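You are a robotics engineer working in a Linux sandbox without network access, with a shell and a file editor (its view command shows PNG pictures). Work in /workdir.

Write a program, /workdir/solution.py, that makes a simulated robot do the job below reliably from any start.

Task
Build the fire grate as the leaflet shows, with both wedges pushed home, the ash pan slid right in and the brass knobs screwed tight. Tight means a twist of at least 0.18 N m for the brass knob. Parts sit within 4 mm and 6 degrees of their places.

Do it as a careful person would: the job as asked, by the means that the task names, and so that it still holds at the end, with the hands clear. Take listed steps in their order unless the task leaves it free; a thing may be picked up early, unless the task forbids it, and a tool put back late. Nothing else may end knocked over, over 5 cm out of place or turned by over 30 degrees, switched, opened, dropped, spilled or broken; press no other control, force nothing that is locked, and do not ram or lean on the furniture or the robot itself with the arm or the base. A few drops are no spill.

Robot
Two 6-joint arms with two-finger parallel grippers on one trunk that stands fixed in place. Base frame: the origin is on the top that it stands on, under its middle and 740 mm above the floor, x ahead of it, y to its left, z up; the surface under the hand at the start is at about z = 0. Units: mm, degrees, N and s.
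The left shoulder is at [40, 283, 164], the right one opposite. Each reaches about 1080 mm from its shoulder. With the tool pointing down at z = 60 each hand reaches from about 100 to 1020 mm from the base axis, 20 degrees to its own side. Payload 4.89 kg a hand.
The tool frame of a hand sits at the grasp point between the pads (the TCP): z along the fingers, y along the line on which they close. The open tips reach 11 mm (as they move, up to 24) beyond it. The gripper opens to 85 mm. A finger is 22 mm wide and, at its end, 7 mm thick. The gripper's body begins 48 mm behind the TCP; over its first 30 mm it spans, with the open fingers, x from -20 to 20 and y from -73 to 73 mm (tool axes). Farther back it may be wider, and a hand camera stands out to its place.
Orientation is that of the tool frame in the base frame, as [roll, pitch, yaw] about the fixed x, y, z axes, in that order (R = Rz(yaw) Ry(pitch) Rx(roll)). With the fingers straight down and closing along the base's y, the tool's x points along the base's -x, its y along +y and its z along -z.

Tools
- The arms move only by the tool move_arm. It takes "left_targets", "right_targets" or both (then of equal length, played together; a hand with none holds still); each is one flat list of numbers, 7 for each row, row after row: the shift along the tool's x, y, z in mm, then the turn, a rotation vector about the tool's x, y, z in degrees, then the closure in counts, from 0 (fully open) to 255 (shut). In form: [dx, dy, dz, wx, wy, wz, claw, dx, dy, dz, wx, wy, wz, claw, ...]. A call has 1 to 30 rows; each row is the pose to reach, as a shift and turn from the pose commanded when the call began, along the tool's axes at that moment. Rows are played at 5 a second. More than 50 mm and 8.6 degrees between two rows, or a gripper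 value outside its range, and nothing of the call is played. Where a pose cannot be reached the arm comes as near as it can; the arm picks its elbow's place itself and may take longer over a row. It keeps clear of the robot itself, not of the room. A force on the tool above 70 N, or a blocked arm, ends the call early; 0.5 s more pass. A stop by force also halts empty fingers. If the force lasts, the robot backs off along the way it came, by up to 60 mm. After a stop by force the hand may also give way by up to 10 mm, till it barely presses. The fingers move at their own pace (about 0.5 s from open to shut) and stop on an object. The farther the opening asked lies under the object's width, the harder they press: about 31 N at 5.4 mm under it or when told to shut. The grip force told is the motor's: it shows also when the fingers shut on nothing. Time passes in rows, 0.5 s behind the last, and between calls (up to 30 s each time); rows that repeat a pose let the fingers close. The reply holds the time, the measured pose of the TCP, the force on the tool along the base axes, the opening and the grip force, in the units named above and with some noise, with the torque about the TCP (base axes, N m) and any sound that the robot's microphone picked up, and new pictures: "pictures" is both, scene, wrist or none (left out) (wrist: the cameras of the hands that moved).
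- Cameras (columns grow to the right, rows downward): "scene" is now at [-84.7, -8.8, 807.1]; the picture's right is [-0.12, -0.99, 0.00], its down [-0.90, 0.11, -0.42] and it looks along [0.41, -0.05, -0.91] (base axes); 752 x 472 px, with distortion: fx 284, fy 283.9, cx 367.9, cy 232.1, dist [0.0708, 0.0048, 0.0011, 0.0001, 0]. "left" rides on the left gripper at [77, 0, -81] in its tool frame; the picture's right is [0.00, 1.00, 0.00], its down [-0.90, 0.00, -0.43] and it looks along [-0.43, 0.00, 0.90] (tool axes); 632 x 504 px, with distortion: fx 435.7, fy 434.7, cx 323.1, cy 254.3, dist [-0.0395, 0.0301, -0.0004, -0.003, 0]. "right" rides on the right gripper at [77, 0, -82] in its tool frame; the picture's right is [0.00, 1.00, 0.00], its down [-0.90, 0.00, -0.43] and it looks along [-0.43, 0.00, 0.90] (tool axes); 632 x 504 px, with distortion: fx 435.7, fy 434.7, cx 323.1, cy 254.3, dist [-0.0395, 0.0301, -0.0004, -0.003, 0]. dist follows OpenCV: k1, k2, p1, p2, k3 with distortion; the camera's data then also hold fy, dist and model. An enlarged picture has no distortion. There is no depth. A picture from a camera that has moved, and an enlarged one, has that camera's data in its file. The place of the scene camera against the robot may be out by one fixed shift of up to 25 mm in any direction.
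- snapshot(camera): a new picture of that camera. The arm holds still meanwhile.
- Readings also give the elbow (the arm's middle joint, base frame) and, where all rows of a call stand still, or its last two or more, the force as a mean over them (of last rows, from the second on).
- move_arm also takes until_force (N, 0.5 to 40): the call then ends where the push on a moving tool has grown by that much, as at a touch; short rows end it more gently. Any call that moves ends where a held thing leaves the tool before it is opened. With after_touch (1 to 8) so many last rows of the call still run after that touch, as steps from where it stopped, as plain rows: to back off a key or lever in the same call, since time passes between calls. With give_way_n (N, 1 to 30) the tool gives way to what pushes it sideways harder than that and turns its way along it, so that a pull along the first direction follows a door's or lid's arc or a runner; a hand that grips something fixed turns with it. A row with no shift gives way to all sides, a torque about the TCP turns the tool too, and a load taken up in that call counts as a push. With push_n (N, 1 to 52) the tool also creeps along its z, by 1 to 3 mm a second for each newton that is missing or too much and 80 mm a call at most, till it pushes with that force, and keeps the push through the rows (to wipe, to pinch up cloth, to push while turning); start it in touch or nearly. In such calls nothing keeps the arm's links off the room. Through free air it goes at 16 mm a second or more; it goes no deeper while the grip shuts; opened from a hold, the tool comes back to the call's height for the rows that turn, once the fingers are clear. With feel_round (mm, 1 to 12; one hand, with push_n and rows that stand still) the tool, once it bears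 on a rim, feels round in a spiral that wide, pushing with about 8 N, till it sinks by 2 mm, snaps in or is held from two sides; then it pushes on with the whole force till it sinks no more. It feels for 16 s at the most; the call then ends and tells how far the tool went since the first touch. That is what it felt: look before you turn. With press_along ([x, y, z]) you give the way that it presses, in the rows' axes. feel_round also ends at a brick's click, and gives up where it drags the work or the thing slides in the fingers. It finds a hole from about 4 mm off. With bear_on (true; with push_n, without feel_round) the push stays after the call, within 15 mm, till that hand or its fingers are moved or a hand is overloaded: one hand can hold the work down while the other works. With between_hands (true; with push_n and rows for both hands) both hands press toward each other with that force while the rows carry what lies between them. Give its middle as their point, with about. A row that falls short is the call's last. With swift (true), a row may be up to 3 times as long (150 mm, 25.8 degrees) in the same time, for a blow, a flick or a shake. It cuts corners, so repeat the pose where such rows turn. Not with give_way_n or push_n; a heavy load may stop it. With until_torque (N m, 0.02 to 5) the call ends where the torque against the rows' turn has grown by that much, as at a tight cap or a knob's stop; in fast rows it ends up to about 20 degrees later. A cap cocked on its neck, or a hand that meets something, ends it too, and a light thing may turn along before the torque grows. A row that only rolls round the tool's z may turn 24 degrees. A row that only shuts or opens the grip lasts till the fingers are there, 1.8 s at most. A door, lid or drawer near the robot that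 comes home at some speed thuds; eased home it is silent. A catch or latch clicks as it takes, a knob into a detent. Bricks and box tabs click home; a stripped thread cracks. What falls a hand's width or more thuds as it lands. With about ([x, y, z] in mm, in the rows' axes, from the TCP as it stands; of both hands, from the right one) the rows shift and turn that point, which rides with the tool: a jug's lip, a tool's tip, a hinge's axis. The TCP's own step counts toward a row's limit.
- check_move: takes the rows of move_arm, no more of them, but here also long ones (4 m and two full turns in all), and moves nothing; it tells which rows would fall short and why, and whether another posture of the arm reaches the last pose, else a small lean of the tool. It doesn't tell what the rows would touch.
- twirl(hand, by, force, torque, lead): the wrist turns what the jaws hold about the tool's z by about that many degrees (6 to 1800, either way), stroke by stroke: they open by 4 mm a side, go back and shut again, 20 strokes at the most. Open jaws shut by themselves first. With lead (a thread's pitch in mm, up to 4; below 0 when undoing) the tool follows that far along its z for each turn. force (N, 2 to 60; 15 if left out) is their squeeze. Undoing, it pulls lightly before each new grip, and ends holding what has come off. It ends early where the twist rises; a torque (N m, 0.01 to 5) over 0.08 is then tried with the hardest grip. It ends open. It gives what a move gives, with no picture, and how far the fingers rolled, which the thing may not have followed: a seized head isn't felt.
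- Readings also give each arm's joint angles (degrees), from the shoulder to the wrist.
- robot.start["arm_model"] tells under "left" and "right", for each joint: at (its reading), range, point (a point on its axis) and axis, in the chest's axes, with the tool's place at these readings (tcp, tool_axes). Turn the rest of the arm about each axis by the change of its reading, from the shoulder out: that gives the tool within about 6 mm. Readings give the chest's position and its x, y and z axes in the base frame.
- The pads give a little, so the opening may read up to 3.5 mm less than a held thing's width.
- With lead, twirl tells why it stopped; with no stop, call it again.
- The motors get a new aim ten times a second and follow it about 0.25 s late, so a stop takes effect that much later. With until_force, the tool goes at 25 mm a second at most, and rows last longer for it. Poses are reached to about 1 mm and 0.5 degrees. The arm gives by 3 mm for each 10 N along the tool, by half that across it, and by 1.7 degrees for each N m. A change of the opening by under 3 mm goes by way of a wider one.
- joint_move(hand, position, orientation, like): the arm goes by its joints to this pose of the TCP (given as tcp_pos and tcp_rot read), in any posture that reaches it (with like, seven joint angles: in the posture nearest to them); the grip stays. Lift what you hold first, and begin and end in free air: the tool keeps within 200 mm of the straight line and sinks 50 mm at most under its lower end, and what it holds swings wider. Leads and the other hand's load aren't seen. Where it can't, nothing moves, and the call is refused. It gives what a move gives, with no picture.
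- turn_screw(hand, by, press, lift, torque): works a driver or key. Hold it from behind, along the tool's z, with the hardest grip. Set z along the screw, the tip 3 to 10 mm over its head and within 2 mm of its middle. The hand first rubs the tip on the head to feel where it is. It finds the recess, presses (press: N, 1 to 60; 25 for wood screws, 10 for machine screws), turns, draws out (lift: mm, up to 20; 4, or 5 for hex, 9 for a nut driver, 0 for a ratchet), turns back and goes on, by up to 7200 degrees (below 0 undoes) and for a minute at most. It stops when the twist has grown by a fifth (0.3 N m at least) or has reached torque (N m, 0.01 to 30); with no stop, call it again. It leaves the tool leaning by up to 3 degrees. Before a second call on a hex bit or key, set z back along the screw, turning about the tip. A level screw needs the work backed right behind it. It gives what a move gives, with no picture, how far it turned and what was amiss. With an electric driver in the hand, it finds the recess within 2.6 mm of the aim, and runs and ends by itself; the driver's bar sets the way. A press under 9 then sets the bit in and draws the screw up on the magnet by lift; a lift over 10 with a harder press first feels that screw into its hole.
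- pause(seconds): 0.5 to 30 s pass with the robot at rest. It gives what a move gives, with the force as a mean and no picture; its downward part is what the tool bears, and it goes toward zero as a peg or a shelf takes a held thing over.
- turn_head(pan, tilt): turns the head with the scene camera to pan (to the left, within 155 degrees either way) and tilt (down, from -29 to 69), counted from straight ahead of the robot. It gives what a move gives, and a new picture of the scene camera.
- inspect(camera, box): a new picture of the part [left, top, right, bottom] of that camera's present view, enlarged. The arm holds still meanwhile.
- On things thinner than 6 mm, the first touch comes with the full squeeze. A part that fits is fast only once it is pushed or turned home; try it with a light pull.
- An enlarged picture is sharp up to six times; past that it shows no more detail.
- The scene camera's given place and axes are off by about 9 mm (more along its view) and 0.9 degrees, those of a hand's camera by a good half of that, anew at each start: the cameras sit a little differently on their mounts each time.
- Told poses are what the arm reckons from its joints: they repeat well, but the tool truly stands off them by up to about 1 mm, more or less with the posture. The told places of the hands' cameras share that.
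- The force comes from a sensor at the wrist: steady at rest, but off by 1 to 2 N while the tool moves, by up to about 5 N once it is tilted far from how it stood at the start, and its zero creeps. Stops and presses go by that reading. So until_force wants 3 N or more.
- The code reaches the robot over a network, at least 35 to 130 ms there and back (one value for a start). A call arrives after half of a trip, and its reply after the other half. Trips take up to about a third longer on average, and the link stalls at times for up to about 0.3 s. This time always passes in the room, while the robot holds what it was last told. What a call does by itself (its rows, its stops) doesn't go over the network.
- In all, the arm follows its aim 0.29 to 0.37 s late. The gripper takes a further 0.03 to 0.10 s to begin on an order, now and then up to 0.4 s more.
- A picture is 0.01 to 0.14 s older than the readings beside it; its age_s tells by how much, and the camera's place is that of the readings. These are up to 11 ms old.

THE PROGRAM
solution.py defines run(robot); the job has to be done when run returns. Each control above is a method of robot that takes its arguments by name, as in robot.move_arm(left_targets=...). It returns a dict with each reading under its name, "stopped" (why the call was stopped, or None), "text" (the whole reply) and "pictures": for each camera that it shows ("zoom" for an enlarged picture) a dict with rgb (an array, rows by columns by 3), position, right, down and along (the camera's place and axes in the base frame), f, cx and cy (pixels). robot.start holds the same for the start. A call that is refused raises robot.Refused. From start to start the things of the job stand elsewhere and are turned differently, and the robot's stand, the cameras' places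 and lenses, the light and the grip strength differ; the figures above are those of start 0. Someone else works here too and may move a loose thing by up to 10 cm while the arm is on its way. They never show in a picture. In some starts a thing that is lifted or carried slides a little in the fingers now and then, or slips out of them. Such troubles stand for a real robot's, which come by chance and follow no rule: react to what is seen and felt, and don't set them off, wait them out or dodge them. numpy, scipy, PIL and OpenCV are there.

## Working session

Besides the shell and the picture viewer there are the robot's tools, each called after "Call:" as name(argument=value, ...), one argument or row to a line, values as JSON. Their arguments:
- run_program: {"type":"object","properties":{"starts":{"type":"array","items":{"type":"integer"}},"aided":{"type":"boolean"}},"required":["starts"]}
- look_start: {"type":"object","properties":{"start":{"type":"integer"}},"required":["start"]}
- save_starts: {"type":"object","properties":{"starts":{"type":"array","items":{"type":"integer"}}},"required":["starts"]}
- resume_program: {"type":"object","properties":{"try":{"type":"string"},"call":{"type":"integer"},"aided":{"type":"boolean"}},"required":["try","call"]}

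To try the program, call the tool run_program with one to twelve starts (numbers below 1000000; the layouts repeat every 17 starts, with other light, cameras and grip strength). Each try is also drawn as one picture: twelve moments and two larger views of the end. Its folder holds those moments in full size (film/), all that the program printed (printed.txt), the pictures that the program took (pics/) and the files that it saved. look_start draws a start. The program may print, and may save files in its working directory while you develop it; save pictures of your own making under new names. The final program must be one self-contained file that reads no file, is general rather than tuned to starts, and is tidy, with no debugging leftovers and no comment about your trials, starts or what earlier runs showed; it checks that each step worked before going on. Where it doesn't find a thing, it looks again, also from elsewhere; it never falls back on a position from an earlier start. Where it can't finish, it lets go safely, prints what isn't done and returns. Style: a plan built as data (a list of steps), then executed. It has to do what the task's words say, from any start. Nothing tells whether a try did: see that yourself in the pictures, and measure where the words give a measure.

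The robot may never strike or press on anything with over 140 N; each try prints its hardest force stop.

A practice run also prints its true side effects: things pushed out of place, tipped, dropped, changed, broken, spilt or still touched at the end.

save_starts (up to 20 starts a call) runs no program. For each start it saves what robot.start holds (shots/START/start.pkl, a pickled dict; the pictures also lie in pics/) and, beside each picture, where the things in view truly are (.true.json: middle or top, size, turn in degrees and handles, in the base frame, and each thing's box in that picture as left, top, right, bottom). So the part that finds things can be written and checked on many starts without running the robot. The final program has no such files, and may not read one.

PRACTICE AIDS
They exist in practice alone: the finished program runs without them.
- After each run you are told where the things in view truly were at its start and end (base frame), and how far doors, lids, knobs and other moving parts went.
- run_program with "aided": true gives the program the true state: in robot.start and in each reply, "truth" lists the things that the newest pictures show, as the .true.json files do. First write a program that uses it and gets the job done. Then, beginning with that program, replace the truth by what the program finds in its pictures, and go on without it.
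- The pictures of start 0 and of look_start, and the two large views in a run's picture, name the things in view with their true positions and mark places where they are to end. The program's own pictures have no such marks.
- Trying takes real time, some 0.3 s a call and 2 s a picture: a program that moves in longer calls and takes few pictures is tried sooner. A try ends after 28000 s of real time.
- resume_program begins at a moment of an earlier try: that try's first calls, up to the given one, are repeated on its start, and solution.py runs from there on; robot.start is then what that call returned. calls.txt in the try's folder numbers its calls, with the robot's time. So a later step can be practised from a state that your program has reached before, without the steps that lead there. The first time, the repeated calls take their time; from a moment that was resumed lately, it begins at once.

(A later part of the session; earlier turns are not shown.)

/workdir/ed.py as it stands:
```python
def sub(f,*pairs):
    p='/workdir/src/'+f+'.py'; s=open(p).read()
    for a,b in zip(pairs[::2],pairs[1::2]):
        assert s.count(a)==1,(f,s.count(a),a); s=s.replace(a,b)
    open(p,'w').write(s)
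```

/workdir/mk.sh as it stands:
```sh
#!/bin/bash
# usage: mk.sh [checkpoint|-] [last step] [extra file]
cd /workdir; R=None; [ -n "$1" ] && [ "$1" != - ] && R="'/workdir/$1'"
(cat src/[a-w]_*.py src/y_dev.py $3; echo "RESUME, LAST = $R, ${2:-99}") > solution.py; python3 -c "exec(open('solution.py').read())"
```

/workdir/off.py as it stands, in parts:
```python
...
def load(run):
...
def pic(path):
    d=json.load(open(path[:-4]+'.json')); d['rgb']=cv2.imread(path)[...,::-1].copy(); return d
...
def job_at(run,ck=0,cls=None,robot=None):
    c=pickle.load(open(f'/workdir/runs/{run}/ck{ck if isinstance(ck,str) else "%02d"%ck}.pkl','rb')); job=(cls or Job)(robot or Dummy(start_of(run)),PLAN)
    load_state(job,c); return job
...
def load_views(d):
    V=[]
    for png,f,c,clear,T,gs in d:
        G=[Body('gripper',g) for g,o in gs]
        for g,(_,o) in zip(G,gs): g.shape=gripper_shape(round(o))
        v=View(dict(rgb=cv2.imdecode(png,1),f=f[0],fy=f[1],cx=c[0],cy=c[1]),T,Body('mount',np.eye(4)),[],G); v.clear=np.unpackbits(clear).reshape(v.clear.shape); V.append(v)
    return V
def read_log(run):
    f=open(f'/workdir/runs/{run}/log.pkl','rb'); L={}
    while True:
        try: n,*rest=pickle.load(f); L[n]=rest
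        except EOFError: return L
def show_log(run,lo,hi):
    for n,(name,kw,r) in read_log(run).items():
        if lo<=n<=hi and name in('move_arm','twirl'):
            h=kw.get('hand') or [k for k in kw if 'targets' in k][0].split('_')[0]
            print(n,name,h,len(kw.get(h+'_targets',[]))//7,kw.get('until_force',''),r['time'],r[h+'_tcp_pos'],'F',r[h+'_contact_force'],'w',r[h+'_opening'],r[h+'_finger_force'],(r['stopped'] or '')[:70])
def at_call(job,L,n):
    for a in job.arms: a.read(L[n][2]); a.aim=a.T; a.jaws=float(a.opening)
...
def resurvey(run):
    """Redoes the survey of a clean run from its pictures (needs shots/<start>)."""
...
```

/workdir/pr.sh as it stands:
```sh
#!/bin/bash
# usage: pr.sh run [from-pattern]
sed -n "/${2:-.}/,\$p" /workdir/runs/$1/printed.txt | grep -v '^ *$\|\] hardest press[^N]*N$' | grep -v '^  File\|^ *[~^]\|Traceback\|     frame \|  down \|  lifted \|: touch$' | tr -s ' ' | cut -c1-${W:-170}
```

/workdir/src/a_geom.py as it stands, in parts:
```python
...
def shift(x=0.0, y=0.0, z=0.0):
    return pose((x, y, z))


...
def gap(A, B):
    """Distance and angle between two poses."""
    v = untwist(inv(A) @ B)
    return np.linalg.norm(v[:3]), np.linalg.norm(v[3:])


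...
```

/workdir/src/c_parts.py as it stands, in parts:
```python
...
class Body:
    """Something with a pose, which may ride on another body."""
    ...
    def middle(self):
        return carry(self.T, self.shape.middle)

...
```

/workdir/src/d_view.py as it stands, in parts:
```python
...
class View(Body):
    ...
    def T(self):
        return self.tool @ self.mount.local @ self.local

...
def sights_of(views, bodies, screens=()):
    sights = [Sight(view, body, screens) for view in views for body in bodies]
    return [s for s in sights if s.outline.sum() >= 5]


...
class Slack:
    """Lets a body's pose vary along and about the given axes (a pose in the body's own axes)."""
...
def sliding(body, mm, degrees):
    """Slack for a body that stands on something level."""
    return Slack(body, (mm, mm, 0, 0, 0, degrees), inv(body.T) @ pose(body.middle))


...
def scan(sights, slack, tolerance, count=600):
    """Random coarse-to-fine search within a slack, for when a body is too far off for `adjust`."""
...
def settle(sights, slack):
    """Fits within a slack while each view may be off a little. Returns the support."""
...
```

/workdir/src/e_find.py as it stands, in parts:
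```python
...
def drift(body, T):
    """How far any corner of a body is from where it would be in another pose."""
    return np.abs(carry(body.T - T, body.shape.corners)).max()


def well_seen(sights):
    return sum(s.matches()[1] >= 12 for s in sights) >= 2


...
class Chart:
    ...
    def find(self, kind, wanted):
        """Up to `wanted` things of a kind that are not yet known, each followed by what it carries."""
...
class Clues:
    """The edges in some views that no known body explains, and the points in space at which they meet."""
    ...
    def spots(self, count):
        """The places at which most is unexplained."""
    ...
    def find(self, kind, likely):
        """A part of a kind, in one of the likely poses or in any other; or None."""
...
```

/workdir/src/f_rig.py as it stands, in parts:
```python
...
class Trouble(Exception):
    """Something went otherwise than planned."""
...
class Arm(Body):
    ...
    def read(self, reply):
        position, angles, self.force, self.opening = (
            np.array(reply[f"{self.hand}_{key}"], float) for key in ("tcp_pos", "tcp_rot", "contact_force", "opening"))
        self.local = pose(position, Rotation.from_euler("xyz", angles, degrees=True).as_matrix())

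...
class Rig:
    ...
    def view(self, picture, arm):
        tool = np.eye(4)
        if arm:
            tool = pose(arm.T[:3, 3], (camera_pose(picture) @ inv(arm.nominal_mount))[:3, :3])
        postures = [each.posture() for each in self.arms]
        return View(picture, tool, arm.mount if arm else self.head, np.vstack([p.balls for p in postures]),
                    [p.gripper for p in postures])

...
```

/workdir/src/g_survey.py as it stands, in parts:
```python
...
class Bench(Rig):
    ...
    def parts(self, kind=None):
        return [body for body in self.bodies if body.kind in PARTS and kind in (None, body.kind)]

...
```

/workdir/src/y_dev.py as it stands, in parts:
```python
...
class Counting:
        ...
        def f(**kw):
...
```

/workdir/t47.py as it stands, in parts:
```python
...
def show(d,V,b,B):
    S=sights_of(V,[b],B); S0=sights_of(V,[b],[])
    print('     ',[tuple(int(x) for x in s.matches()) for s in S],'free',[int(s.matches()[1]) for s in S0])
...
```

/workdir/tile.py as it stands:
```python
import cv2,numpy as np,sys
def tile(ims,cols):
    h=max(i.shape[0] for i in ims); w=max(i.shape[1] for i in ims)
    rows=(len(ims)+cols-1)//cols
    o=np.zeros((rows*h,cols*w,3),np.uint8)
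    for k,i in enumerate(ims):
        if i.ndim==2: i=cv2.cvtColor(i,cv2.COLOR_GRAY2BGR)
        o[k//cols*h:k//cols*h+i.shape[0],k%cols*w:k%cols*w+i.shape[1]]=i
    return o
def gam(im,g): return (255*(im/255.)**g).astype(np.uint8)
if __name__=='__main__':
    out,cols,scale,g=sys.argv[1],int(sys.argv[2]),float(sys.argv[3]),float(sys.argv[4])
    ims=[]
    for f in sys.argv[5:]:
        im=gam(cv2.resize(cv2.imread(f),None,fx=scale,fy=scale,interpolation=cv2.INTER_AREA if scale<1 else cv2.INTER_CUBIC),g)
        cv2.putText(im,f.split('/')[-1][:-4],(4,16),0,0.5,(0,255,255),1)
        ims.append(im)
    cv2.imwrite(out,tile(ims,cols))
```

```bash
cd /workdir; W=190 ./pr.sh 028_start85 "CK 13" | head -50; echo; W=190 ./pr.sh 028_start95 "CK 13" | head -36
```

```text
CK 13 ash pan in call 353 t 801.7 cpu 69
 move pan [568. 340. 0.] left at [ 0. -73.3 28.6] z [ 0. 0. -1.] open 36 cost 1.4
 look 357 0.83 [ 0.6 -0.8 0. 0. 0. -0.2]
 grip 363 [0.26, 0.81] [ 0. 0.2 0.6 -0.1 6.4 -0.1]
 grip 370 [0.59, 0.88] [ 0.9 -0. -0.5 0.4 7.7 0.3]
 pan 372 0 F [ 0.9 -0.5 -4.8] M [11. -8. 7.] w 13.9
 pan 373 1 F [ 1.1 0. -5.7] M [ 3. -11. 3.] w 13.9
 pan 374 2 F [ 0.4 -0.4 -4.6] M [ 9. -13. 5.] w 13.9
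 pan 375 3 F [ 0.2 -0.2 -0.7] M [16. 25. 1.] w 13.9
 pan 376 4 F [0.6 0.3 0. ] M [-1. 30. 3.] w 13.9
 pan stop 377 5 [ 3.2 0.6 -0.9 0. 0.4 0.2] F [-1.9 0.5 -0.2] M [ 0. -6. 0.] w 13.9
Trouble: the pan met something on its way in
 @ 379 perform/start_pan 
CK 13_379 ash pan in call 379 t 867.9 cpu 70
 leaflet 0.69 4
 move pan [415. 304. -0.] left at [ 0. -73.3 28.6] z [ 0. 0. -1.] open 36 cost 1.4
 look 406 0.89 [-1.1 -0.7 0. 0. 0. 0.7]
 grip 412 [0.4, 0.68, 0.68] [-1. 0.3 0. 0. 8.6 -0. ]
 [413] stopped in row 8 (left hand): the held thing left the tool; the commanded pose is now the measured one
Trouble: the left arm ended 68 mm short (stopped in row 8 (left hand): the held thing left the tool; the commanded pose is now the measured one)
 @ 413 perform/start_pan/fetch/travel/follow 
CK 13_413 ash pan in call 413 t 956.1 cpu 74
 leaflet 0.69 4
 found pan 2.49 [412.2 221.5 14.5] [-0. -0. 1.]
 move pan [413. 245. 1.] left at [ 0. 58.9 33.5] z [ 0. 0. -1.] open 25 cost 2.7
 look 433 0.89 [ 0.9 0.5 0. -0. -0. 0. ]
 grip 439 [0.47, 0.85] [ 1.7 -0.3 -0.3 -2.9 0.7 0.3]
 move pan [380. 304. -0.] left at [ 0. -73.3 28.6] z [ 0. 0. -1.] open 36 cost 1.4
 look 459 0.82 [ 0.9 -0.1 0. 0. 0. 0.3]
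 grip 465 [0.45, 0.84] [-2. 0.2 -0.1 0.3 9.7 0.1]
 grip 472 [0.9, 0.87] [ 0.3 0.1 0. -0.2 -0.4 -0.1]
 pan 474 0 F [ 1.2 0.1 -5.1] M [ 1. -9. 2.] w 13.9
 pan 475 1 F [ 1.3 0.1 -5.5] M [ 4. -7. 3.] w 13.9
 pan 476 2 F [ 0.5 0.5 -5. ] M [ -2. -17. 1.] w 13.9
 pan 477 3 F [ 0.5 0.2 -0.2] M [ 5. 38. 2.] w 13.9
 pan 478 4 F [ 1.4 0.2 -2. ] M [ 8. 10. -2.] w 13.9
 pan 479 5 F [ 1.4 0.3 -0.6] M [ 0. 36. 1.] w 13.9
 seat 485 [0.79, 0.83] [ 0.8 -47.4 -0.7 -0. 0. -0.3]
ash pan in: 47.4 mm from its place
CK 14 ash pan home call 486 t 1133.1 cpu 87
 pan home 494 [ 0.5 -0.1 -0.2 -0.1 -0.1 0.1] F [ 1. 0.1 -0.7] M [-2. -1. -2.] w 0.0
 seat 499 [0.76, 0.83] [ 0.1 0.9 -0.2 -0. 0. 0.3]
ash pan home: 0.9 mm from its place
CK 15 left post call 501 t 1177.5 cpu 87
 move post [ 444. -356. 4.] right at [ 0. 0. 98.6] z [ 0. 0. -1.] open 33.6 cost 0.7
 look 503 0.93 [ 0.1 0.4 0. 0. 0. -0.2]
 grip 512 [0.95, 0.9] [ 0. 0.1 -0.4 0.2 0.2 0.2]
 in 515 [ 0.1 0. -0.3 -0.2 0.4 0.3] F [-0.4 0.8 0.2] M [-15. -2. 0.] w 12.1
 seat 521 [0.89, 0.96] [ 0.4 -0.2 0. 0. 0. 179.6]
left post: 0.4 mm from its place

CK 13 ash pan in call 353 t 649.6 cpu 70
 move pan [587. 382. 0.] left at [ 0. -73.3 28.6] z [ 0. 0. -1.] open 36 cost 1.2
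 look 356 0.9 [-0.2 0.5 0. 0. 0. 0.1]
 grip 362 [0.45, 0.85] [ 0.3 -0.1 0.4 -0.3 7. -0. ]
 grip 368 [0.46, 0.83] [ 0. -0.1 -0.6 0.3 6.8 0.1]
 pan 370 0 F [-0.5 0.2 -3.9] M [-1. 26. 2.] w 14.0
 pan 371 1 F [-1.3 -0.2 -4. ] M [ 2. 17. 3.] w 14.0
 pan 372 2 F [-0.3 -0.3 -4.1] M [ 5. 28. 3.] w 14.0
 pan 373 3 F [ 0.1 -0.3 -4.4] M [ 5. 33. 4.] w 14.0
 pan 374 4 F [-0.6 -0.2 -4.2] M [ 2. 24. 2.] w 14.0
 pan 375 5 F [-0.9 0.3 -4.4] M [-4. 19. 0.] w 14.0
 seat 381 [0.84, 0.89] [ -0.3 -48.7 -0.4 -0. 0. 0.1]
ash pan in: 48.7 mm from its place
CK 14 ash pan home call 382 t 701.8 cpu 72
 pan home 387 [-1.2 -0.4 0.4 -0. 0.3 0.1] F [-1.6 -0.6 0.5] M [ 4. -7. 2.] w 0.0
 seat 392 [0.84, 0.86] [-0.6 -3.1 2. 0. -0. 0.5]
Trouble: the pan stopped short
 @ 392 perform/push_pan 
CK 14_392 ash pan home call 392 t 724.4 cpu 73
 leaflet 0.57 13
 pan home 413 [-1.1 -0.3 0.7 -0.3 0.4 0.2] F [-1.6 0.3 0.6] M [ -5. -10. 0.] w 0.0
 seat 418 [0.85, 0.84] [-0.7 0.3 -1.3 -0.9 0.5 0.4]
ash pan home: 1.5 mm from its place
CK 15 left post call 419 t 790.3 cpu 76
 move post [ 445. -364. 4.] right at [ 0. 0. 98.6] z [ 0. 0. -1.] open 33.6 cost 1.8
 look 422 0.89 [-0.1 0.1 0. 0. 0. 0.8]
 grip 431 [0.87, 0.82] [ 0.1 -0.3 -0.7 -0. 0.5 0.1]
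 in 434 [-0.1 -0. -0.3 -0. -0.1 0.1] F [-0.2 -1. 4.8] M [-5. 9. 2.] w 11.9
 seat 440 [0.89, 0.96] [-0.2 0.4 0. 0. 0. 89.6]
left post: 0.4 mm from its place
CK 16 right post call 441 t 833.4 cpu 78
 move post [ 445. -306. 4.] right at [ 0. 0. 98.6] z [ 0. 0. -1.] open 33.6 cost 0.9
 look 443 0.82 [0. 0. 0. 0. 0. 0.1]
 grip 452 [0.96, 0.91] [ 0.5 0.3 -0.4 0. -0.1 0.1]
 in 455 [ 0.1 -0.1 -0.1 -0.2 -0.1 -0.3] F [-0.8 0.2 0.4] M [-4. -7. 2.] w 11.9
 seat 461 [0.96, 1.02] [-0.1 0.2 0. 0. -0. -0.2]
```

```bash
cd /workdir; cat > t84.py <<'E'
from off import *
import tracemalloc, resource, shutil
def rss(tag): print(tag,'maxrss',round(resource.getrusage(0).ru_maxrss/1e3))
rss('start')
if sys.argv[1]=='s':
    resurvey('024_start82'); rss('survey')
else:
    run='028_start85'
    job=job_at(run,13); d=pickle.load(open(f'runs/{run}/search0431.pkl','rb'))
    V=load_views(d['views']); B=[Body(*x) for x in d['bodies']]
    c=Clues(V,job.table,B); rss('clues'); print(len(c.points)); c.spots(6); rss('spots'); c.find('pan',[d['lost'][0][1]]); rss('find')
E
python3 t84.py c; sed -i "s/024_start82/024_start85/" t84.py; python3 t84.py s | tail -3
```

```text
start maxrss 133
clues maxrss 206
4227
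spots maxrss 206
   found pan 2.49 [412.2 221.5  14.5] [-0. -0.  1.]
find maxrss 224
   find wedge [(0.92, 0.88), (0.97, 0.79)] not 0
CK 00 bar 1 call 0 t 0.0 cpu 28
survey maxrss 346
```

```bash
cd /workdir; python3 - <<'E'
from off import *
show_log('028_start85',371,379)
L=read_log('028_start85')
print(L[377][2]['text'][:1500])
for n in range(371,378): print(L[n][2]['left_tcp_rot'])
show_log('028_start85',473,480)
for n in range(473,480): print(L[n][2]['left_tcp_rot'])
E
ls runs/028_start85 | grep -E "o03[67]|o04[78]"
```

```text
371 move_arm left 8  844.7 [565.0, 9.5, 180.4] F [0.6, -0.1, -5.7] w 13.9 29.1 
372 move_arm left 11 8 847.8 [564.3, 9.6, 126.1] F [0.9, -0.5, -4.8] w 13.9 28.4 
373 move_arm left 8 8 850.3 [532.9, 10.7, 109.9] F [1.1, 0.0, -5.7] w 13.9 29.1 
374 move_arm left 4 8 852.2 [517.6, 11.1, 102.9] F [0.4, -0.4, -4.6] w 13.9 29.0 
375 move_arm left 9 8 854.9 [522.4, 11.1, 61.5] F [0.2, -0.2, -0.7] w 13.9 28.4 
376 move_arm left 6 8 857.0 [508.6, 10.8, 37.9] F [0.6, 0.3, 0.0] w 13.9 28.7 
377 move_arm left 7 8 859.5 [478.5, 11.1, 30.4] F [-1.9, 0.5, -0.2] w 13.9 28.9 stopped in row 7 (left hand): the force on the tool changed by as much
378 move_arm left 16  863.6 [518.3, 11.2, 91.8] F [0.6, 0.4, -5.2] w 13.9 28.6 
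379 move_arm left 16  867.9 [565.3, 9.9, 180.1] F [0.4, -0.4, -5.4] w 13.9 28.5 
time: 859.5
left_tcp_pos: [478.5, 11.1, 30.4]
left_tcp_rot: [179.7, 3.8, -1.4]
left_contact_force: [-1.9, 0.5, -0.2]
left_wrist_torque: [0.0, -0.06, 0.0]
left_opening: 13.9
left_finger_force: 28.9
left_joint angles: [30.2, 26.9, 0.0, 105.7, 129.4, 87.9, -151.3]
left_elbow: [223.1, 316.9, 543.0]
right_tcp_pos: [385.1, -140.2, 239.8]
right_tcp_rot: [180.0, 29.5, -121.6]
right_contact_force: [-0.9, 2.1, -1.7]
right_wrist_torque: [-0.21, -0.16, -0.15]
right_opening: 84.9
right_finger_force: 0.0
right_joint angles: [9.2, -24.1, 0.0, 134.4, 130.6, 68.2, -45.2]
right_elbow: [-112.0, -441.0, 552.2]
left joints allow a turn about the tool's z of: [20.0, -320.0]
chest position: [0.1, 0.1, 164.2]
chest axes: [[1.0, 0.0, 0.0], [0.0, 1.0, 0.0], [0.0, 0.0, 1.0]]
head pan, tilt: [-4.4, 62.4]
stopped in row 7 (left hand): the force on the tool changed by as much as was asked; the commanded pose now lies on the row's line, as far along as the tool got
[179.8, -20.3, -1.3]
[179.8, -20.2, -1.3]
[179.8, -19.6, -1.3]
[179.3, -19.8, -1.1]
[179.8, -8.0, -1.5]
[179.8, 1.0, -1.3]
[179.7, 3.8, -1.4]
473 move_arm left 6  1107.6 [565.3, 9.4, 180.4] F [0.8, -0.5, -5.5] w 13.9 29.0 
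474 move_arm left 11 8 1110.8 [565.1, 9.4, 126.7] F [1.2, 0.1, -5.1] w 13.9 28.3 
475 move_arm left 8 8 1113.4 [533.6, 10.1, 109.5] F [1.3, 0.1, -5.5] w 13.9 29.1 
476 move_arm left 4 8 1115.2 [517.3, 10.8, 102.4] F [0.5, 0.5, -5.0] w 13.9 29.1 
477 move_arm left 9 8 1118.0 [522.1, 10.6, 61.3] F [0.5, 0.2, -0.2] w 13.9 29.1 
478 move_arm left 6 8 1120.1 [508.6, 10.2, 38.0] F [1.4, 0.2, -2.0] w 13.9 28.9 
479 move_arm left 7 8 1122.4 [475.1, 11.3, 29.9] F [1.4, 0.3, -0.6] w 13.9 29.0 
480 move_arm left 2  1124.0 [475.1, 11.5, 28.6] F [0.6, 0.0, -0.3] w 21.7 0.0 
[-179.9, -24.6, -1.9]
[-179.9, -24.5, -1.4]
[-179.9, -24.5, -1.4]
[179.5, -24.8, -1.1]
[-180.0, -13.1, -1.6]
[179.9, -3.7, -1.7]
[-180.0, -0.7, -1.6]
o0363_grip.jpg
o0370_grip.jpg
o0472_grip.jpg
o0485_seat.jpg
```

```bash
cd /workdir; python3 - <<'E'
from ed import sub
sub('j_job','''and gap(arm.T, tool)[0] > 3:
                self.say(arm, 'pan stop\'''','''and gap(arm.T, tool)[0] > (15 if tool is tools[-1] else 3):
                self.say(arm, 'pan stop\'''')
E
W=190 ./pr.sh 028_start96 "CK 18" | head -40; grep "find twisted" runs/028_start96/printed.txt; ls runs/028_start96 | grep -E "o04[9]|o05[0-6]"
```

```text
CK 18 twisted rail call 494 t 1124.3 cpu 86
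 move twisted rail [ 178. -390. 0.] right at [-26.3 0. 26.7] z [ 0.7 0. -0.7] open 25 cost 5.8
 look 497 0.54 [-4. -0.6 0. 0. 0. -0.6]
Trouble: the twisted rail is not where it was
 @ 497 perform/set_in/lower/fetch/shift_aside/pick_up/take/refit_part 
CK 18_497 twisted rail call 497 t 1136.2 cpu 88
 leaflet 0.62 6
 doubt twisted rail [ 178. -390. 6.] 0.59 1.3
 move twisted rail [ 178. -390. 0.] right at [-26.3 0. 26.7] z [ 0.7 0. -0.7] open 25 cost 6.1
 look 518 0.64 [ 3.2 0.3 0. 0. 0. -0.6]
 [523] stopped in row 5 (right hand): the held thing left the tool; the commanded pose is now the measured one
Trouble: the right arm ended 164 mm short (stopped in row 5 (right hand): the held thing left the tool; the commanded pose is now the measured one)
 @ 523 perform/set_in/lower/fetch/shift_aside/put_down/travel/follow 
CK 18_523 twisted rail call 523 t 1215.4 cpu 96
 leaflet 0.62 6
 found twisted rail 2.51 [ 202.4 -360.7 6.2] [ 0. 0. -1.]
 move twisted rail [ 202. -361. 0.] right at [-11.3 0. 26.7] z [ 0.7 0. -0.7] open 33 cost 4.7
 look 546 0.83 [0.3 0.6 0. 0. 0. 0.1]
 move twisted rail [ 275. -280. 0.] left at [ 0. 0. 26.1] z [ 0. 0. -1.] open 33 cost 3.5
 look 573 0.87 [-0.1 -0.2 0. 0. 0. -0.2]
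 grip 582 [0.9, 0.88] [ 0.8 0.2 -0.7 0.3 0. -0. ]
 lean [0.2 0. ] 0.2
 in 585 [-0.1 0.1 -0.6 0.1 -0.1 -0. ] F [ 0.1 -0.9 -1.4] M [14. 2. -1.] w 11.5
 seat 591 [0.88, 0.96] [ 0.5 0.2 0. -0. 0. -179.7]
twisted rail: 0.5 mm from its place
CK 19 left knob in call 593 t 1404.7 cpu 115
 move knob [ 377. -288. 0.] right at [ 0. 0. 32.3] z [ 0. 0. -1.] open 50 cost 1.1
 look 597 0.9 [ 0.8 -0.2 0. 0. 0. 0.3]
 grip 606 [0.92, 0.87] [0.1 0.2 0.1 0. 0.2 0. ]
 lean [ 0. -0.1] 0.06
 in 609 [ 0.7 -0.1 -5.6 0.1 0.1 -0. ] F [-1.6 -0.6 0.9] M [ 8. -32. 0.] w 26.8
 [610] fingers rolled: 540.0 strokes: 4
 seat 616 [0.95, 1.02] [ 0.2 -0.1 4.2 0. -0. -0. ]
left knob in: 4.2 mm from its place
CK 20 left knob home call 617 t 1484.8 cpu 117
 move knob [278. 72. 142.] left at [ 0. 0. 32.3] z [ 0. 0. -1.] open 50 cost 0.9
 seat 623 [0.95, 1.02] [-0.1 -0.2 4.2 0. 0. 0. ]
 [627] fingers rolled: 1000.0 strokes: 7
 [628] fingers rolled: 638.0 strokes: 6 stopped: the twist at the wrist rose to the torque asked for
 [629] fingers rolled: 1.0 strokes: 2 stopped: the twist at the wrist rose to the torque asked for
   find twisted rail [(0.89, 0.81)] not 0
o0492_seat.jpg
o0497_look.jpg
o0518_look.jpg
o0546_look.jpg
```

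```bash
cd /workdir; python3 -c "
import cv2,numpy as np
cv2.imwrite('v/a.png',np.hstack([cv2.imread('runs/028_start96/'+f) for f in ('o0497_look.jpg','o0518_look.jpg')]))"
```

```text
(no output)
```

View /workdir/v/a.png

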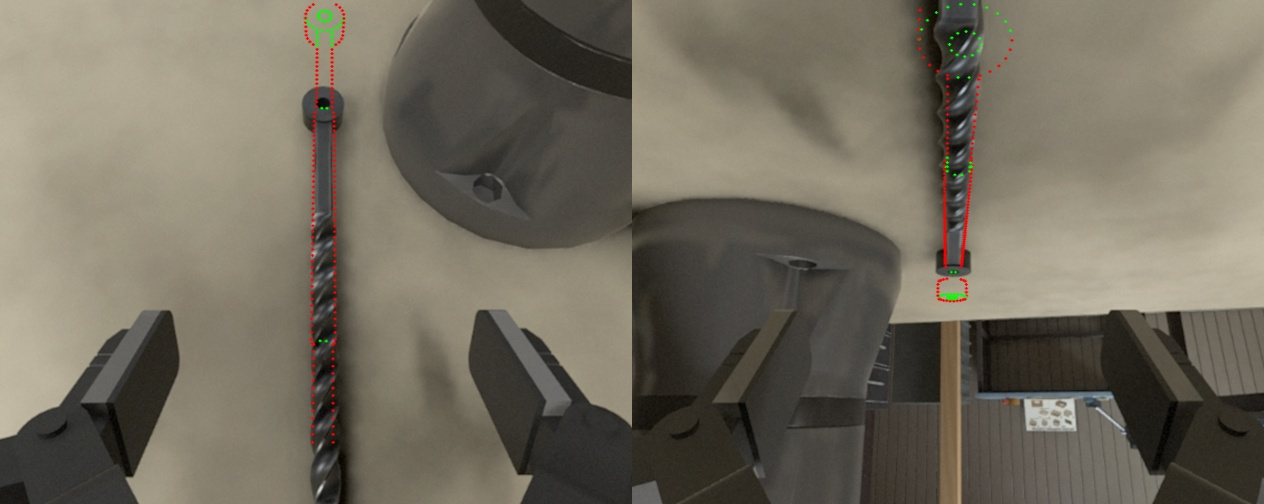

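```bash
cd /workdir; python3 - <<'E'
from ed import sub
sub('e_find','''class Chart:
''','''def slid_lengthwise(part, views, screens):
    """Whether a long part fits clearly better farther along its length, which its long edges alone would not show."""
    here, there, others = Body(part.kind, part.T), Body(part.kind, part.T), [b for b in screens if b is not part]
    if part.kind in LONG and part.on is None:
        scan(sights_of(views, [there], others), Slack(there, (110, 3, 0, 0, 0, 1)), 2.5, 2000)
    if drift(there, part.T) < 8:
        return False
    shares = [settle(sights_of(views, [body], others), sliding(body, 3, 5)) for body in (here, there)]
    return shares[1] > shares[0] + 0.07


class Chart:
''','''SCREENS = ("mast", "leaflet")
''','''SCREENS = ("mast", "leaflet")
LONG = ("bar", "keeper", "plain rail", "twisted rail")
''')
E
ls runs/028_start96/pics | sed -n '1,8p;200,206p'; ls -d runs/02[0-8]* | tr '\n' ' '; cat runs/028_start96/pics/$(ls runs/028_start96/pics | sed -n '201p')
```

```text
000_left.json
000_left.png
000_right.json
000_right.png
000_scene.json
000_scene.png
004_zoom.json
004_zoom.png
343_left.png
347_left.json
347_left.png
349_zoom.json
349_zoom.png
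351_right.json
351_right.png
runs/020_start34 runs/020_start35 runs/020_start36 runs/020_start37 runs/020_start38 runs/020_start40 runs/020_start41 runs/020_start43 runs/020_start45 runs/020_start47 runs/020_start48 runs/020_start50 runs/021_start51 runs/021_start52 runs/021_start55 runs/021_start56 runs/021_start57 runs/021_start59 runs/021_start61 runs/021_start63 runs/021_start64 runs/021_start66 runs/022_start68 runs/022_start69 runs/022_start70 runs/022_start71 runs/022_start72 runs/022_start73 runs/022_start74 runs/022_start75 runs/022_start76 runs/022_start93 runs/023_start69 runs/024_start77 runs/024_start78 runs/024_start79 runs/024_start80 runs/024_start81 runs/024_start82 runs/024_start83 runs/024_start84 runs/024_start85 runs/024_start86 runs/024_start87 runs/024_start88 runs/026_start85 runs/027_start77 runs/028_start102 runs/028_start82 runs/028_start85 runs/028_start89 runs/028_start90 runs/028_start91 runs/028_start92 runs/028_start94 runs/028_start95 runs/028_start96 runs/028_start97 runs/028_start98 {"position": [388.4, -81.4, 323.8], "right": [0.9664, -0.257, 0.0049], "down": [-0.2252, -0.8373, 0.4982], "along": [-0.1239, -0.4826, -0.867], "f": 435.7, "cx": 323.1, "cy": 254.3, "fy": 434.7, "dist": [-0.0395, 0.0301, -0.0004, -0.003, 0], "model": "radial", "age_s": 0.1}
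```

```bash
cd /workdir; ls runs/028_start96/pics | grep -E "^49[5-9]|^51[6-9]"; cat > t85.py <<'E'
from off import *
import re
def one(run):
    out=[]; L=read_log(run); ck=None
    for line in open(f'runs/{run}/printed.txt'):
        m=re.match(r'CK (\S+)',line)
        if m: ck=m.group(1); first=True
        m=re.match(r' +move (.+?) \[(.*?)\] (left|right)',line)
        if m: kind,p,hand=m.group(1),np.array(m.group(2).split(),float),m.group(3)
        m=re.match(r' +look (\d+) (\S+)',line)
        if m and kind in LONG and first:
            first=False
            n=int(m.group(1)); job=job_at(run,ck)
            k=max(i for i in L if i<=n and 'left_tcp_pos' in L[i][2]); at_call(job,L,k)
            arm=[a for a in job.arms if a.hand==hand][0]; f=f'runs/{run}/pics/{n:03d}_{hand}.png'
            if not os.path.exists(f): continue
            v=job.view(pic(f),arm); part=min(job.parts(kind),key=lambda b:math.dist(b.T[:3,3],p)); T=part.local; r=[]
            for d in (0,15,-15,30,-30,70,-70):
                part.local=T@shift(d); sl=slid_lengthwise(part,[v],job.bodies)
                sh=settle(sights_of([v],[part],job.bodies),sliding(part,3,5)); r.append('%d/%.2f'%(sl,sh))
            out.append('%-13s %s %d %s  %s'%(kind,run,n,m.group(2),' '.join(r)))
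    return out
if __name__=='__main__':
    from multiprocessing import Pool
    runs=[r for r in sorted(os.listdir('runs')) if r[:3] in('021','022','028') and os.path.exists(f'runs/{r}/ck05.pkl')]
    with Pool(2) as p: R=sorted(sum(p.map(one,runs),[]))
    open('v/t85.txt','w').write('\n'.join(R))
    for kind in LONG:
        A=np.array([[[float(x) for x in w.split('/')] for w in l.split()[-7:]] for l in R if l.startswith(kind)])
        print(kind,len(A),'slid',A[...,0].sum(0),'low share',(A[...,1]<0.6).sum(0),'neither',((A[...,1]>=0.6)&(A[...,0]==0)).sum(0))
    print('\n'.join(l for l in R if l.split()[-7][0]=='1'))
E
time OMP_NUM_THREADS=1 python3 t85.py
```

```text
496_right.json
496_right.png
516_zoom.json
516_zoom.png
bar 20 slid [ 9.  9.  8.  9. 10. 12. 10.] low share [19 19 19 20 19 19 20] neither [1 1 1 0 0 1 0]Traceback (most recent call last):
  File "/workdir/t85.py", line 30, in <module>
    print(kind,len(A),'slid',A[...,0].sum(0),'low share',(A[...,1]<0.6).sum(0),'neither',((A[...,1]>=0.6)&(A[...,0]==0)).sum(0))
                             ~^^^^^^^
IndexError: index 0 is out of bounds for axis 0 with size 0

real	0m6.250s
user	0m10.438s
sys	0m0.630s
```

```bash
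cd /workdir; cat >> off.py <<'E'
@lru_cache(maxsize=None)
def pic_index(run): return [(f[:-5]+'.png',json.load(open(f))) for f in glob.glob(f'/workdir/runs/{run}/pics/*.json') if 'true' not in f]
def pic_of_call(run,L,n):
    (cam,p),=L[n][2]['pictures'].items()
    c=[f for f,d in pic_index(run) if f.endswith(cam+'.png') and math.dist(d['position'],p['position'])<.01 and math.dist(d['along'],p['along'])<1e-4 and abs(d['cx']-p['cx'])<.1]
    return pic(min(c,key=lambda f:abs(int(os.path.basename(f).split('_')[0])-n))) if c else None
E
python3 - <<'E'
s=open('t85.py').read()
s=s.replace("f=f'runs/{run}/pics/{n:03d}_{hand}.png'","f=pic_of_call(run,L,n)").replace("if not os.path.exists(f): continue","if f is None: continue").replace("pic(f)","f")
open('t85.py','w').write(s)
E
time OMP_NUM_THREADS=1 python3 t85.py
```

```text
bar 207 slid [  0. 150. 161. 167. 169. 189. 194.] low share [ 9 20 21 25 28 65 70] neither [198  47  36  30  28   8   3]
keeper 37 slid [ 0. 19. 18. 23. 21. 24. 25.] low share [9 9 9 9 9 9 9] neither [28  9 10  5  7  4  3]
plain rail 30 slid [ 0. 22. 28. 26. 28. 25. 28.] low share [2 2 2 3 3 6 7] neither [28  6  0  2  0  3  0]
twisted rail 34 slid [ 2. 28. 25. 28. 28. 30. 26.] low share [ 4  4  3 10  6 24 16] neither [29  3  6  3  3  1  4]
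twisted rail  028_start96 497 0.54  1/0.58 1/0.53 1/0.60 1/0.53 1/0.61 1/0.49 0/0.75
twisted rail  028_start96 518 0.64  1/0.66 1/0.60 1/0.63 1/0.56 1/0.70 1/0.55 0/0.78
real	0m41.548s
user	1m6.333s
sys	0m1.686s
```

```bash
cd /workdir; python3 - <<'E'
from ed import sub
sub('g_survey','''        return share < (0.45 if body.on is self.frame else 0.55) or drift(double, body.T) > 8
''','''        return (share < (0.45 if body.on is self.frame else 0.55) or drift(double, body.T) > 8
                or slid_lengthwise(body, views, self.bodies))
''')
sub('i_hands','''        before = part.local
        share = settle(sights_of(views, [part], self.bodies), sliding(part, 3, 5))
''','''        if slid_lengthwise(part, views, self.bodies):
            raise Trouble(f"the {part.kind} has been moved along its length")
        before = part.local
        share = settle(sights_of(views, [part], self.bodies), sliding(part, 3, 5))
''')
E
cat > t86.py <<'E'
from off import *
def one(f):
    d=pickle.load(open(f,'rb')); V=load_views(d['views']); B=[Body(*x) for x in d['bodies']]; F=[b for b in B if b.kind=='frame'][0]
    C=[b for b in B if b.kind in LONG and b.T[2,3]<20]
    return len(C),[(f,b.kind,b.middle.round()) for b in C if well_seen(sights_of(V,[b],B)) and slid_lengthwise(b,V,B)]
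if __name__=='__main__':
    from multiprocessing import Pool
    with Pool(2) as p: R=p.map(one,sorted(glob.glob('runs/02*/search*.pkl')))
    print(len(R),sum(r[0] for r in R)); [print(x) for r in R for x in r[1]]
E
time OMP_NUM_THREADS=1 python3 t86.py; time OMP_NUM_THREADS=1 python3 t75.py | awk '{print}' > v/t75.txt; grep -o "r=[0-9.]*" v/t75.txt | sort | head -3; wc -l v/t75.txt; grep -E "start(91|92|97|98)" v/t75.txt
```

```text
100 210
r=0.59
r=0.60
r=0.61
95 v/t75.txt
 6    028_start91 leaflet err [-32.  12.  -0.] r=0.62 t=0.7 table [240.  23.   0.] 0.41 free [245.   0.   0.] 0.81
 7    028_start92 leaflet err [-16.  -1.   2.] r=0.63 t=0.7 table [340. -19.  -0.] 0.58 free [340.  -8.  -0.] 0.78
12    028_start97 leaflet err [ 12. -10.   2.] r=0.69 t=0.8 table [342.  -1.  -0.] 0.58 free [341. -29.  -0.] 0.79
13    028_start98 leaflet err [  6. -18.   1.] r=0.68 t=0.8 table [333. -18.  -0.] 0.69 free [333.  -2.  -0.] 0.82
real	0m14.025s
user	0m24.868s
sys	0m1.433s

real	0m43.234s
user	1m10.440s
sys	0m13.701s
```

```bash
cd /workdir; free -m; cat /sys/fs/cgroup/memory.max /sys/fs/cgroup/memory.events 2>/dev/null; dmesg 2>/dev/null | grep -i -E "oom|killed" | tail; cat simall.sh; (time ./simall.sh) 2>&1 | grep -v "from its place" | tail -40
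```

```text
               total        used        free      shared  buff/cache   available
Mem:            3987         458        2549          13        1268        3528
Swap:              0           0           0
#!/bin/bash
cd /workdir; (OMP_NUM_THREADS=1 python3 sim.py $(head -8 layouts.txt) > v/l1.txt 2>&1 &  OMP_NUM_THREADS=1 python3 sim.py $(tail -9 layouts.txt) > v/l2.txt 2>&1; wait); cat v/l1.txt v/l2.txt
017_start0 34s rows 2906 baL2 baL2 baL2 baL2 baL3 baL5 baL6 keR4 weR3 weR1 weR3 weL1 fiR1 paL1 poR1 poR1 plR3 twL7 knR1 knR1 knR1 knL1
019_start18 51s rows 3091 baL3 baL3 baL3 baL3 baL3 baR3 baL6 keR4 weR1 weL1 weR1 weR1 fiR1 paL1 poR2 poR1 plR5 twR4 twR2 knL1 knL1 knR1 knR1
019_start19 36s rows 3013 baL2 baL2 baL2 baL3 baL4 baL4 baL5 keR2 weR1 weL1 weR2 weR1 fiR1 paL1 poR2 poR1 plL4 twR4 twR2 knL1 knL1 knR1 knL1
015_start3 33s rows 3054 baL2 baL2 baL1 baR2 baL2 baL2 baL6 keR4 weR1 weL1 weR2 weR1 fiR1 paL1 poR1 poR1 plR8 twR6 twR1 knR1 knL1 knR1 knR1
019_start21 51s rows 3112 baR2 baL2 baL2 baL2 baL2 baL10 baR10 keR4 weR1 weR2 weR4 weR3 weL1 fiR1 paL2 poR1 poR1 plL5 twL12 twL2 knR1 knR1 knR1 knR1
019_start22 38s rows 3029 baL2 baL2 baL1 baL2 baL3 baL3 baL3 keR4 weR2 weL1 weR3 weR1 fiR1 paL1 poR2 poR1 plR4 twR3 twR2 knL1 knL1 knR1 knR1
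017_start6 42s rows 3162 baL2 baL2 baL2 baL2 baL3 baL8 baL9 keR2 weL2 weL2 weL5 weL1 fiR2 knL1 paL1 poR2 poR1 plL12 plR2 twR9 twR2 knR2 knR3 knL1 knL1
019_start7 92s rows 2999 baL3 baL3 baL5 baL5 baL2 baR6 baR6 keR4 weR1 weL1 weR1 weR1 fiR1 paL1 poR1 poR1 plR7 twR4 twR2 knR1 knL1 knR1 knR1
019_start25 59s rows 3067 baL2 baL2 baL1 baL2 baL3 baL3 baL5 keR2 weL1 weL1 weR2 weR1 fiR1 paL1 poR2 poR1 plR10 plR2 twR1 knL2 knL1 knR1 knL1
019_start9 33s rows 3050 baL2 baL2 baL2 baL2 baL3 baL4 baL8 keR2 weR1 weL1 weR2 weR1 fiR1 twR4 paL1 poR2 poR1 plR4 twR1 knR2 knL1 knR3 knR1
019_start27 51s rows 2854 baL2 baL2 baL2 baL2 baL3 baL5 baL6 keR4 weR3 weL1 weR2 weR1 fiR1 paL1 poR2 poR1 plR2 twR3 knL1 knL1 knL1 knL1
019_start11 43s rows 3164 baL2 baL2 baL1 baL2 baR3 baR5 baR7 keR4 weR3 weL1 weR3 weR3 weR1 fiR1 paL1 poR1 poR1 plL4 twR6 twL4 knR1 knL1 knR1 knR1
019_start29 31s rows 2830 baL2 baL2 baL2 baL2 baL3 baL2 baL4 keR2 weR3 weL1 weR4 weR1 fiR1 paL1 poR2 poR1 plR3 twR4 knL2 knL1 knR1 knR1
017_start13 33s rows 3039 baL2 baL2 baL2 baL2 baL2 baL2 baR7 keR2 weL1 weR1 weR8 weL1 fiR2 paL1 poR1 poR1 plR3 twL6 knR1 knL1 knR2 knL1 knL1
015_start14 40s rows 2927 baL2 baL2 baL1 baL2 baL3 baL3 baL3 keR2 weR2 weL1 weR4 weR2 weR1 fiR1 paL1 poR1 poR1 plR3 twR2 knL1 knL1 knR1 knL1
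019_start15 41s rows 2843 baL2 baL2 baR2 baL3 baL3 baL4 baL4 keR2 weR1 weL1 weL1 weR1 fiR1 paL1 poR2 poR1 plR4 twL4 knL1 knL1 knR1 knL1
019_start16 32s rows 2922 baL2 baL2 baL1 baL2 baL2 baL2 baL2 keR4 weR1 weL1 weR1 weR1 fiR1 paL1 poR2 poR1 plR7 twL5 knL1 knL1 knR1 knL1

real	6m17.436s
user	12m15.718s
sys	0m0.204s
```

```bash
cd /workdir; ./mk.sh; (setsid nohup bash -c 'for i in $(seq 1 900); do echo $(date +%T) $(free -m | awk "/Mem/{print \$3,\$7}") $(ps -eo rss,cmd | grep -i python | grep -v grep | awk "{printf \"%d \",\$1/1000}"); sleep 4; done' > v/mem.txt 2>&1 &) ; sleep 1; cat v/mem.txt
```

```text
bash: line 292: setsid: command not found
```

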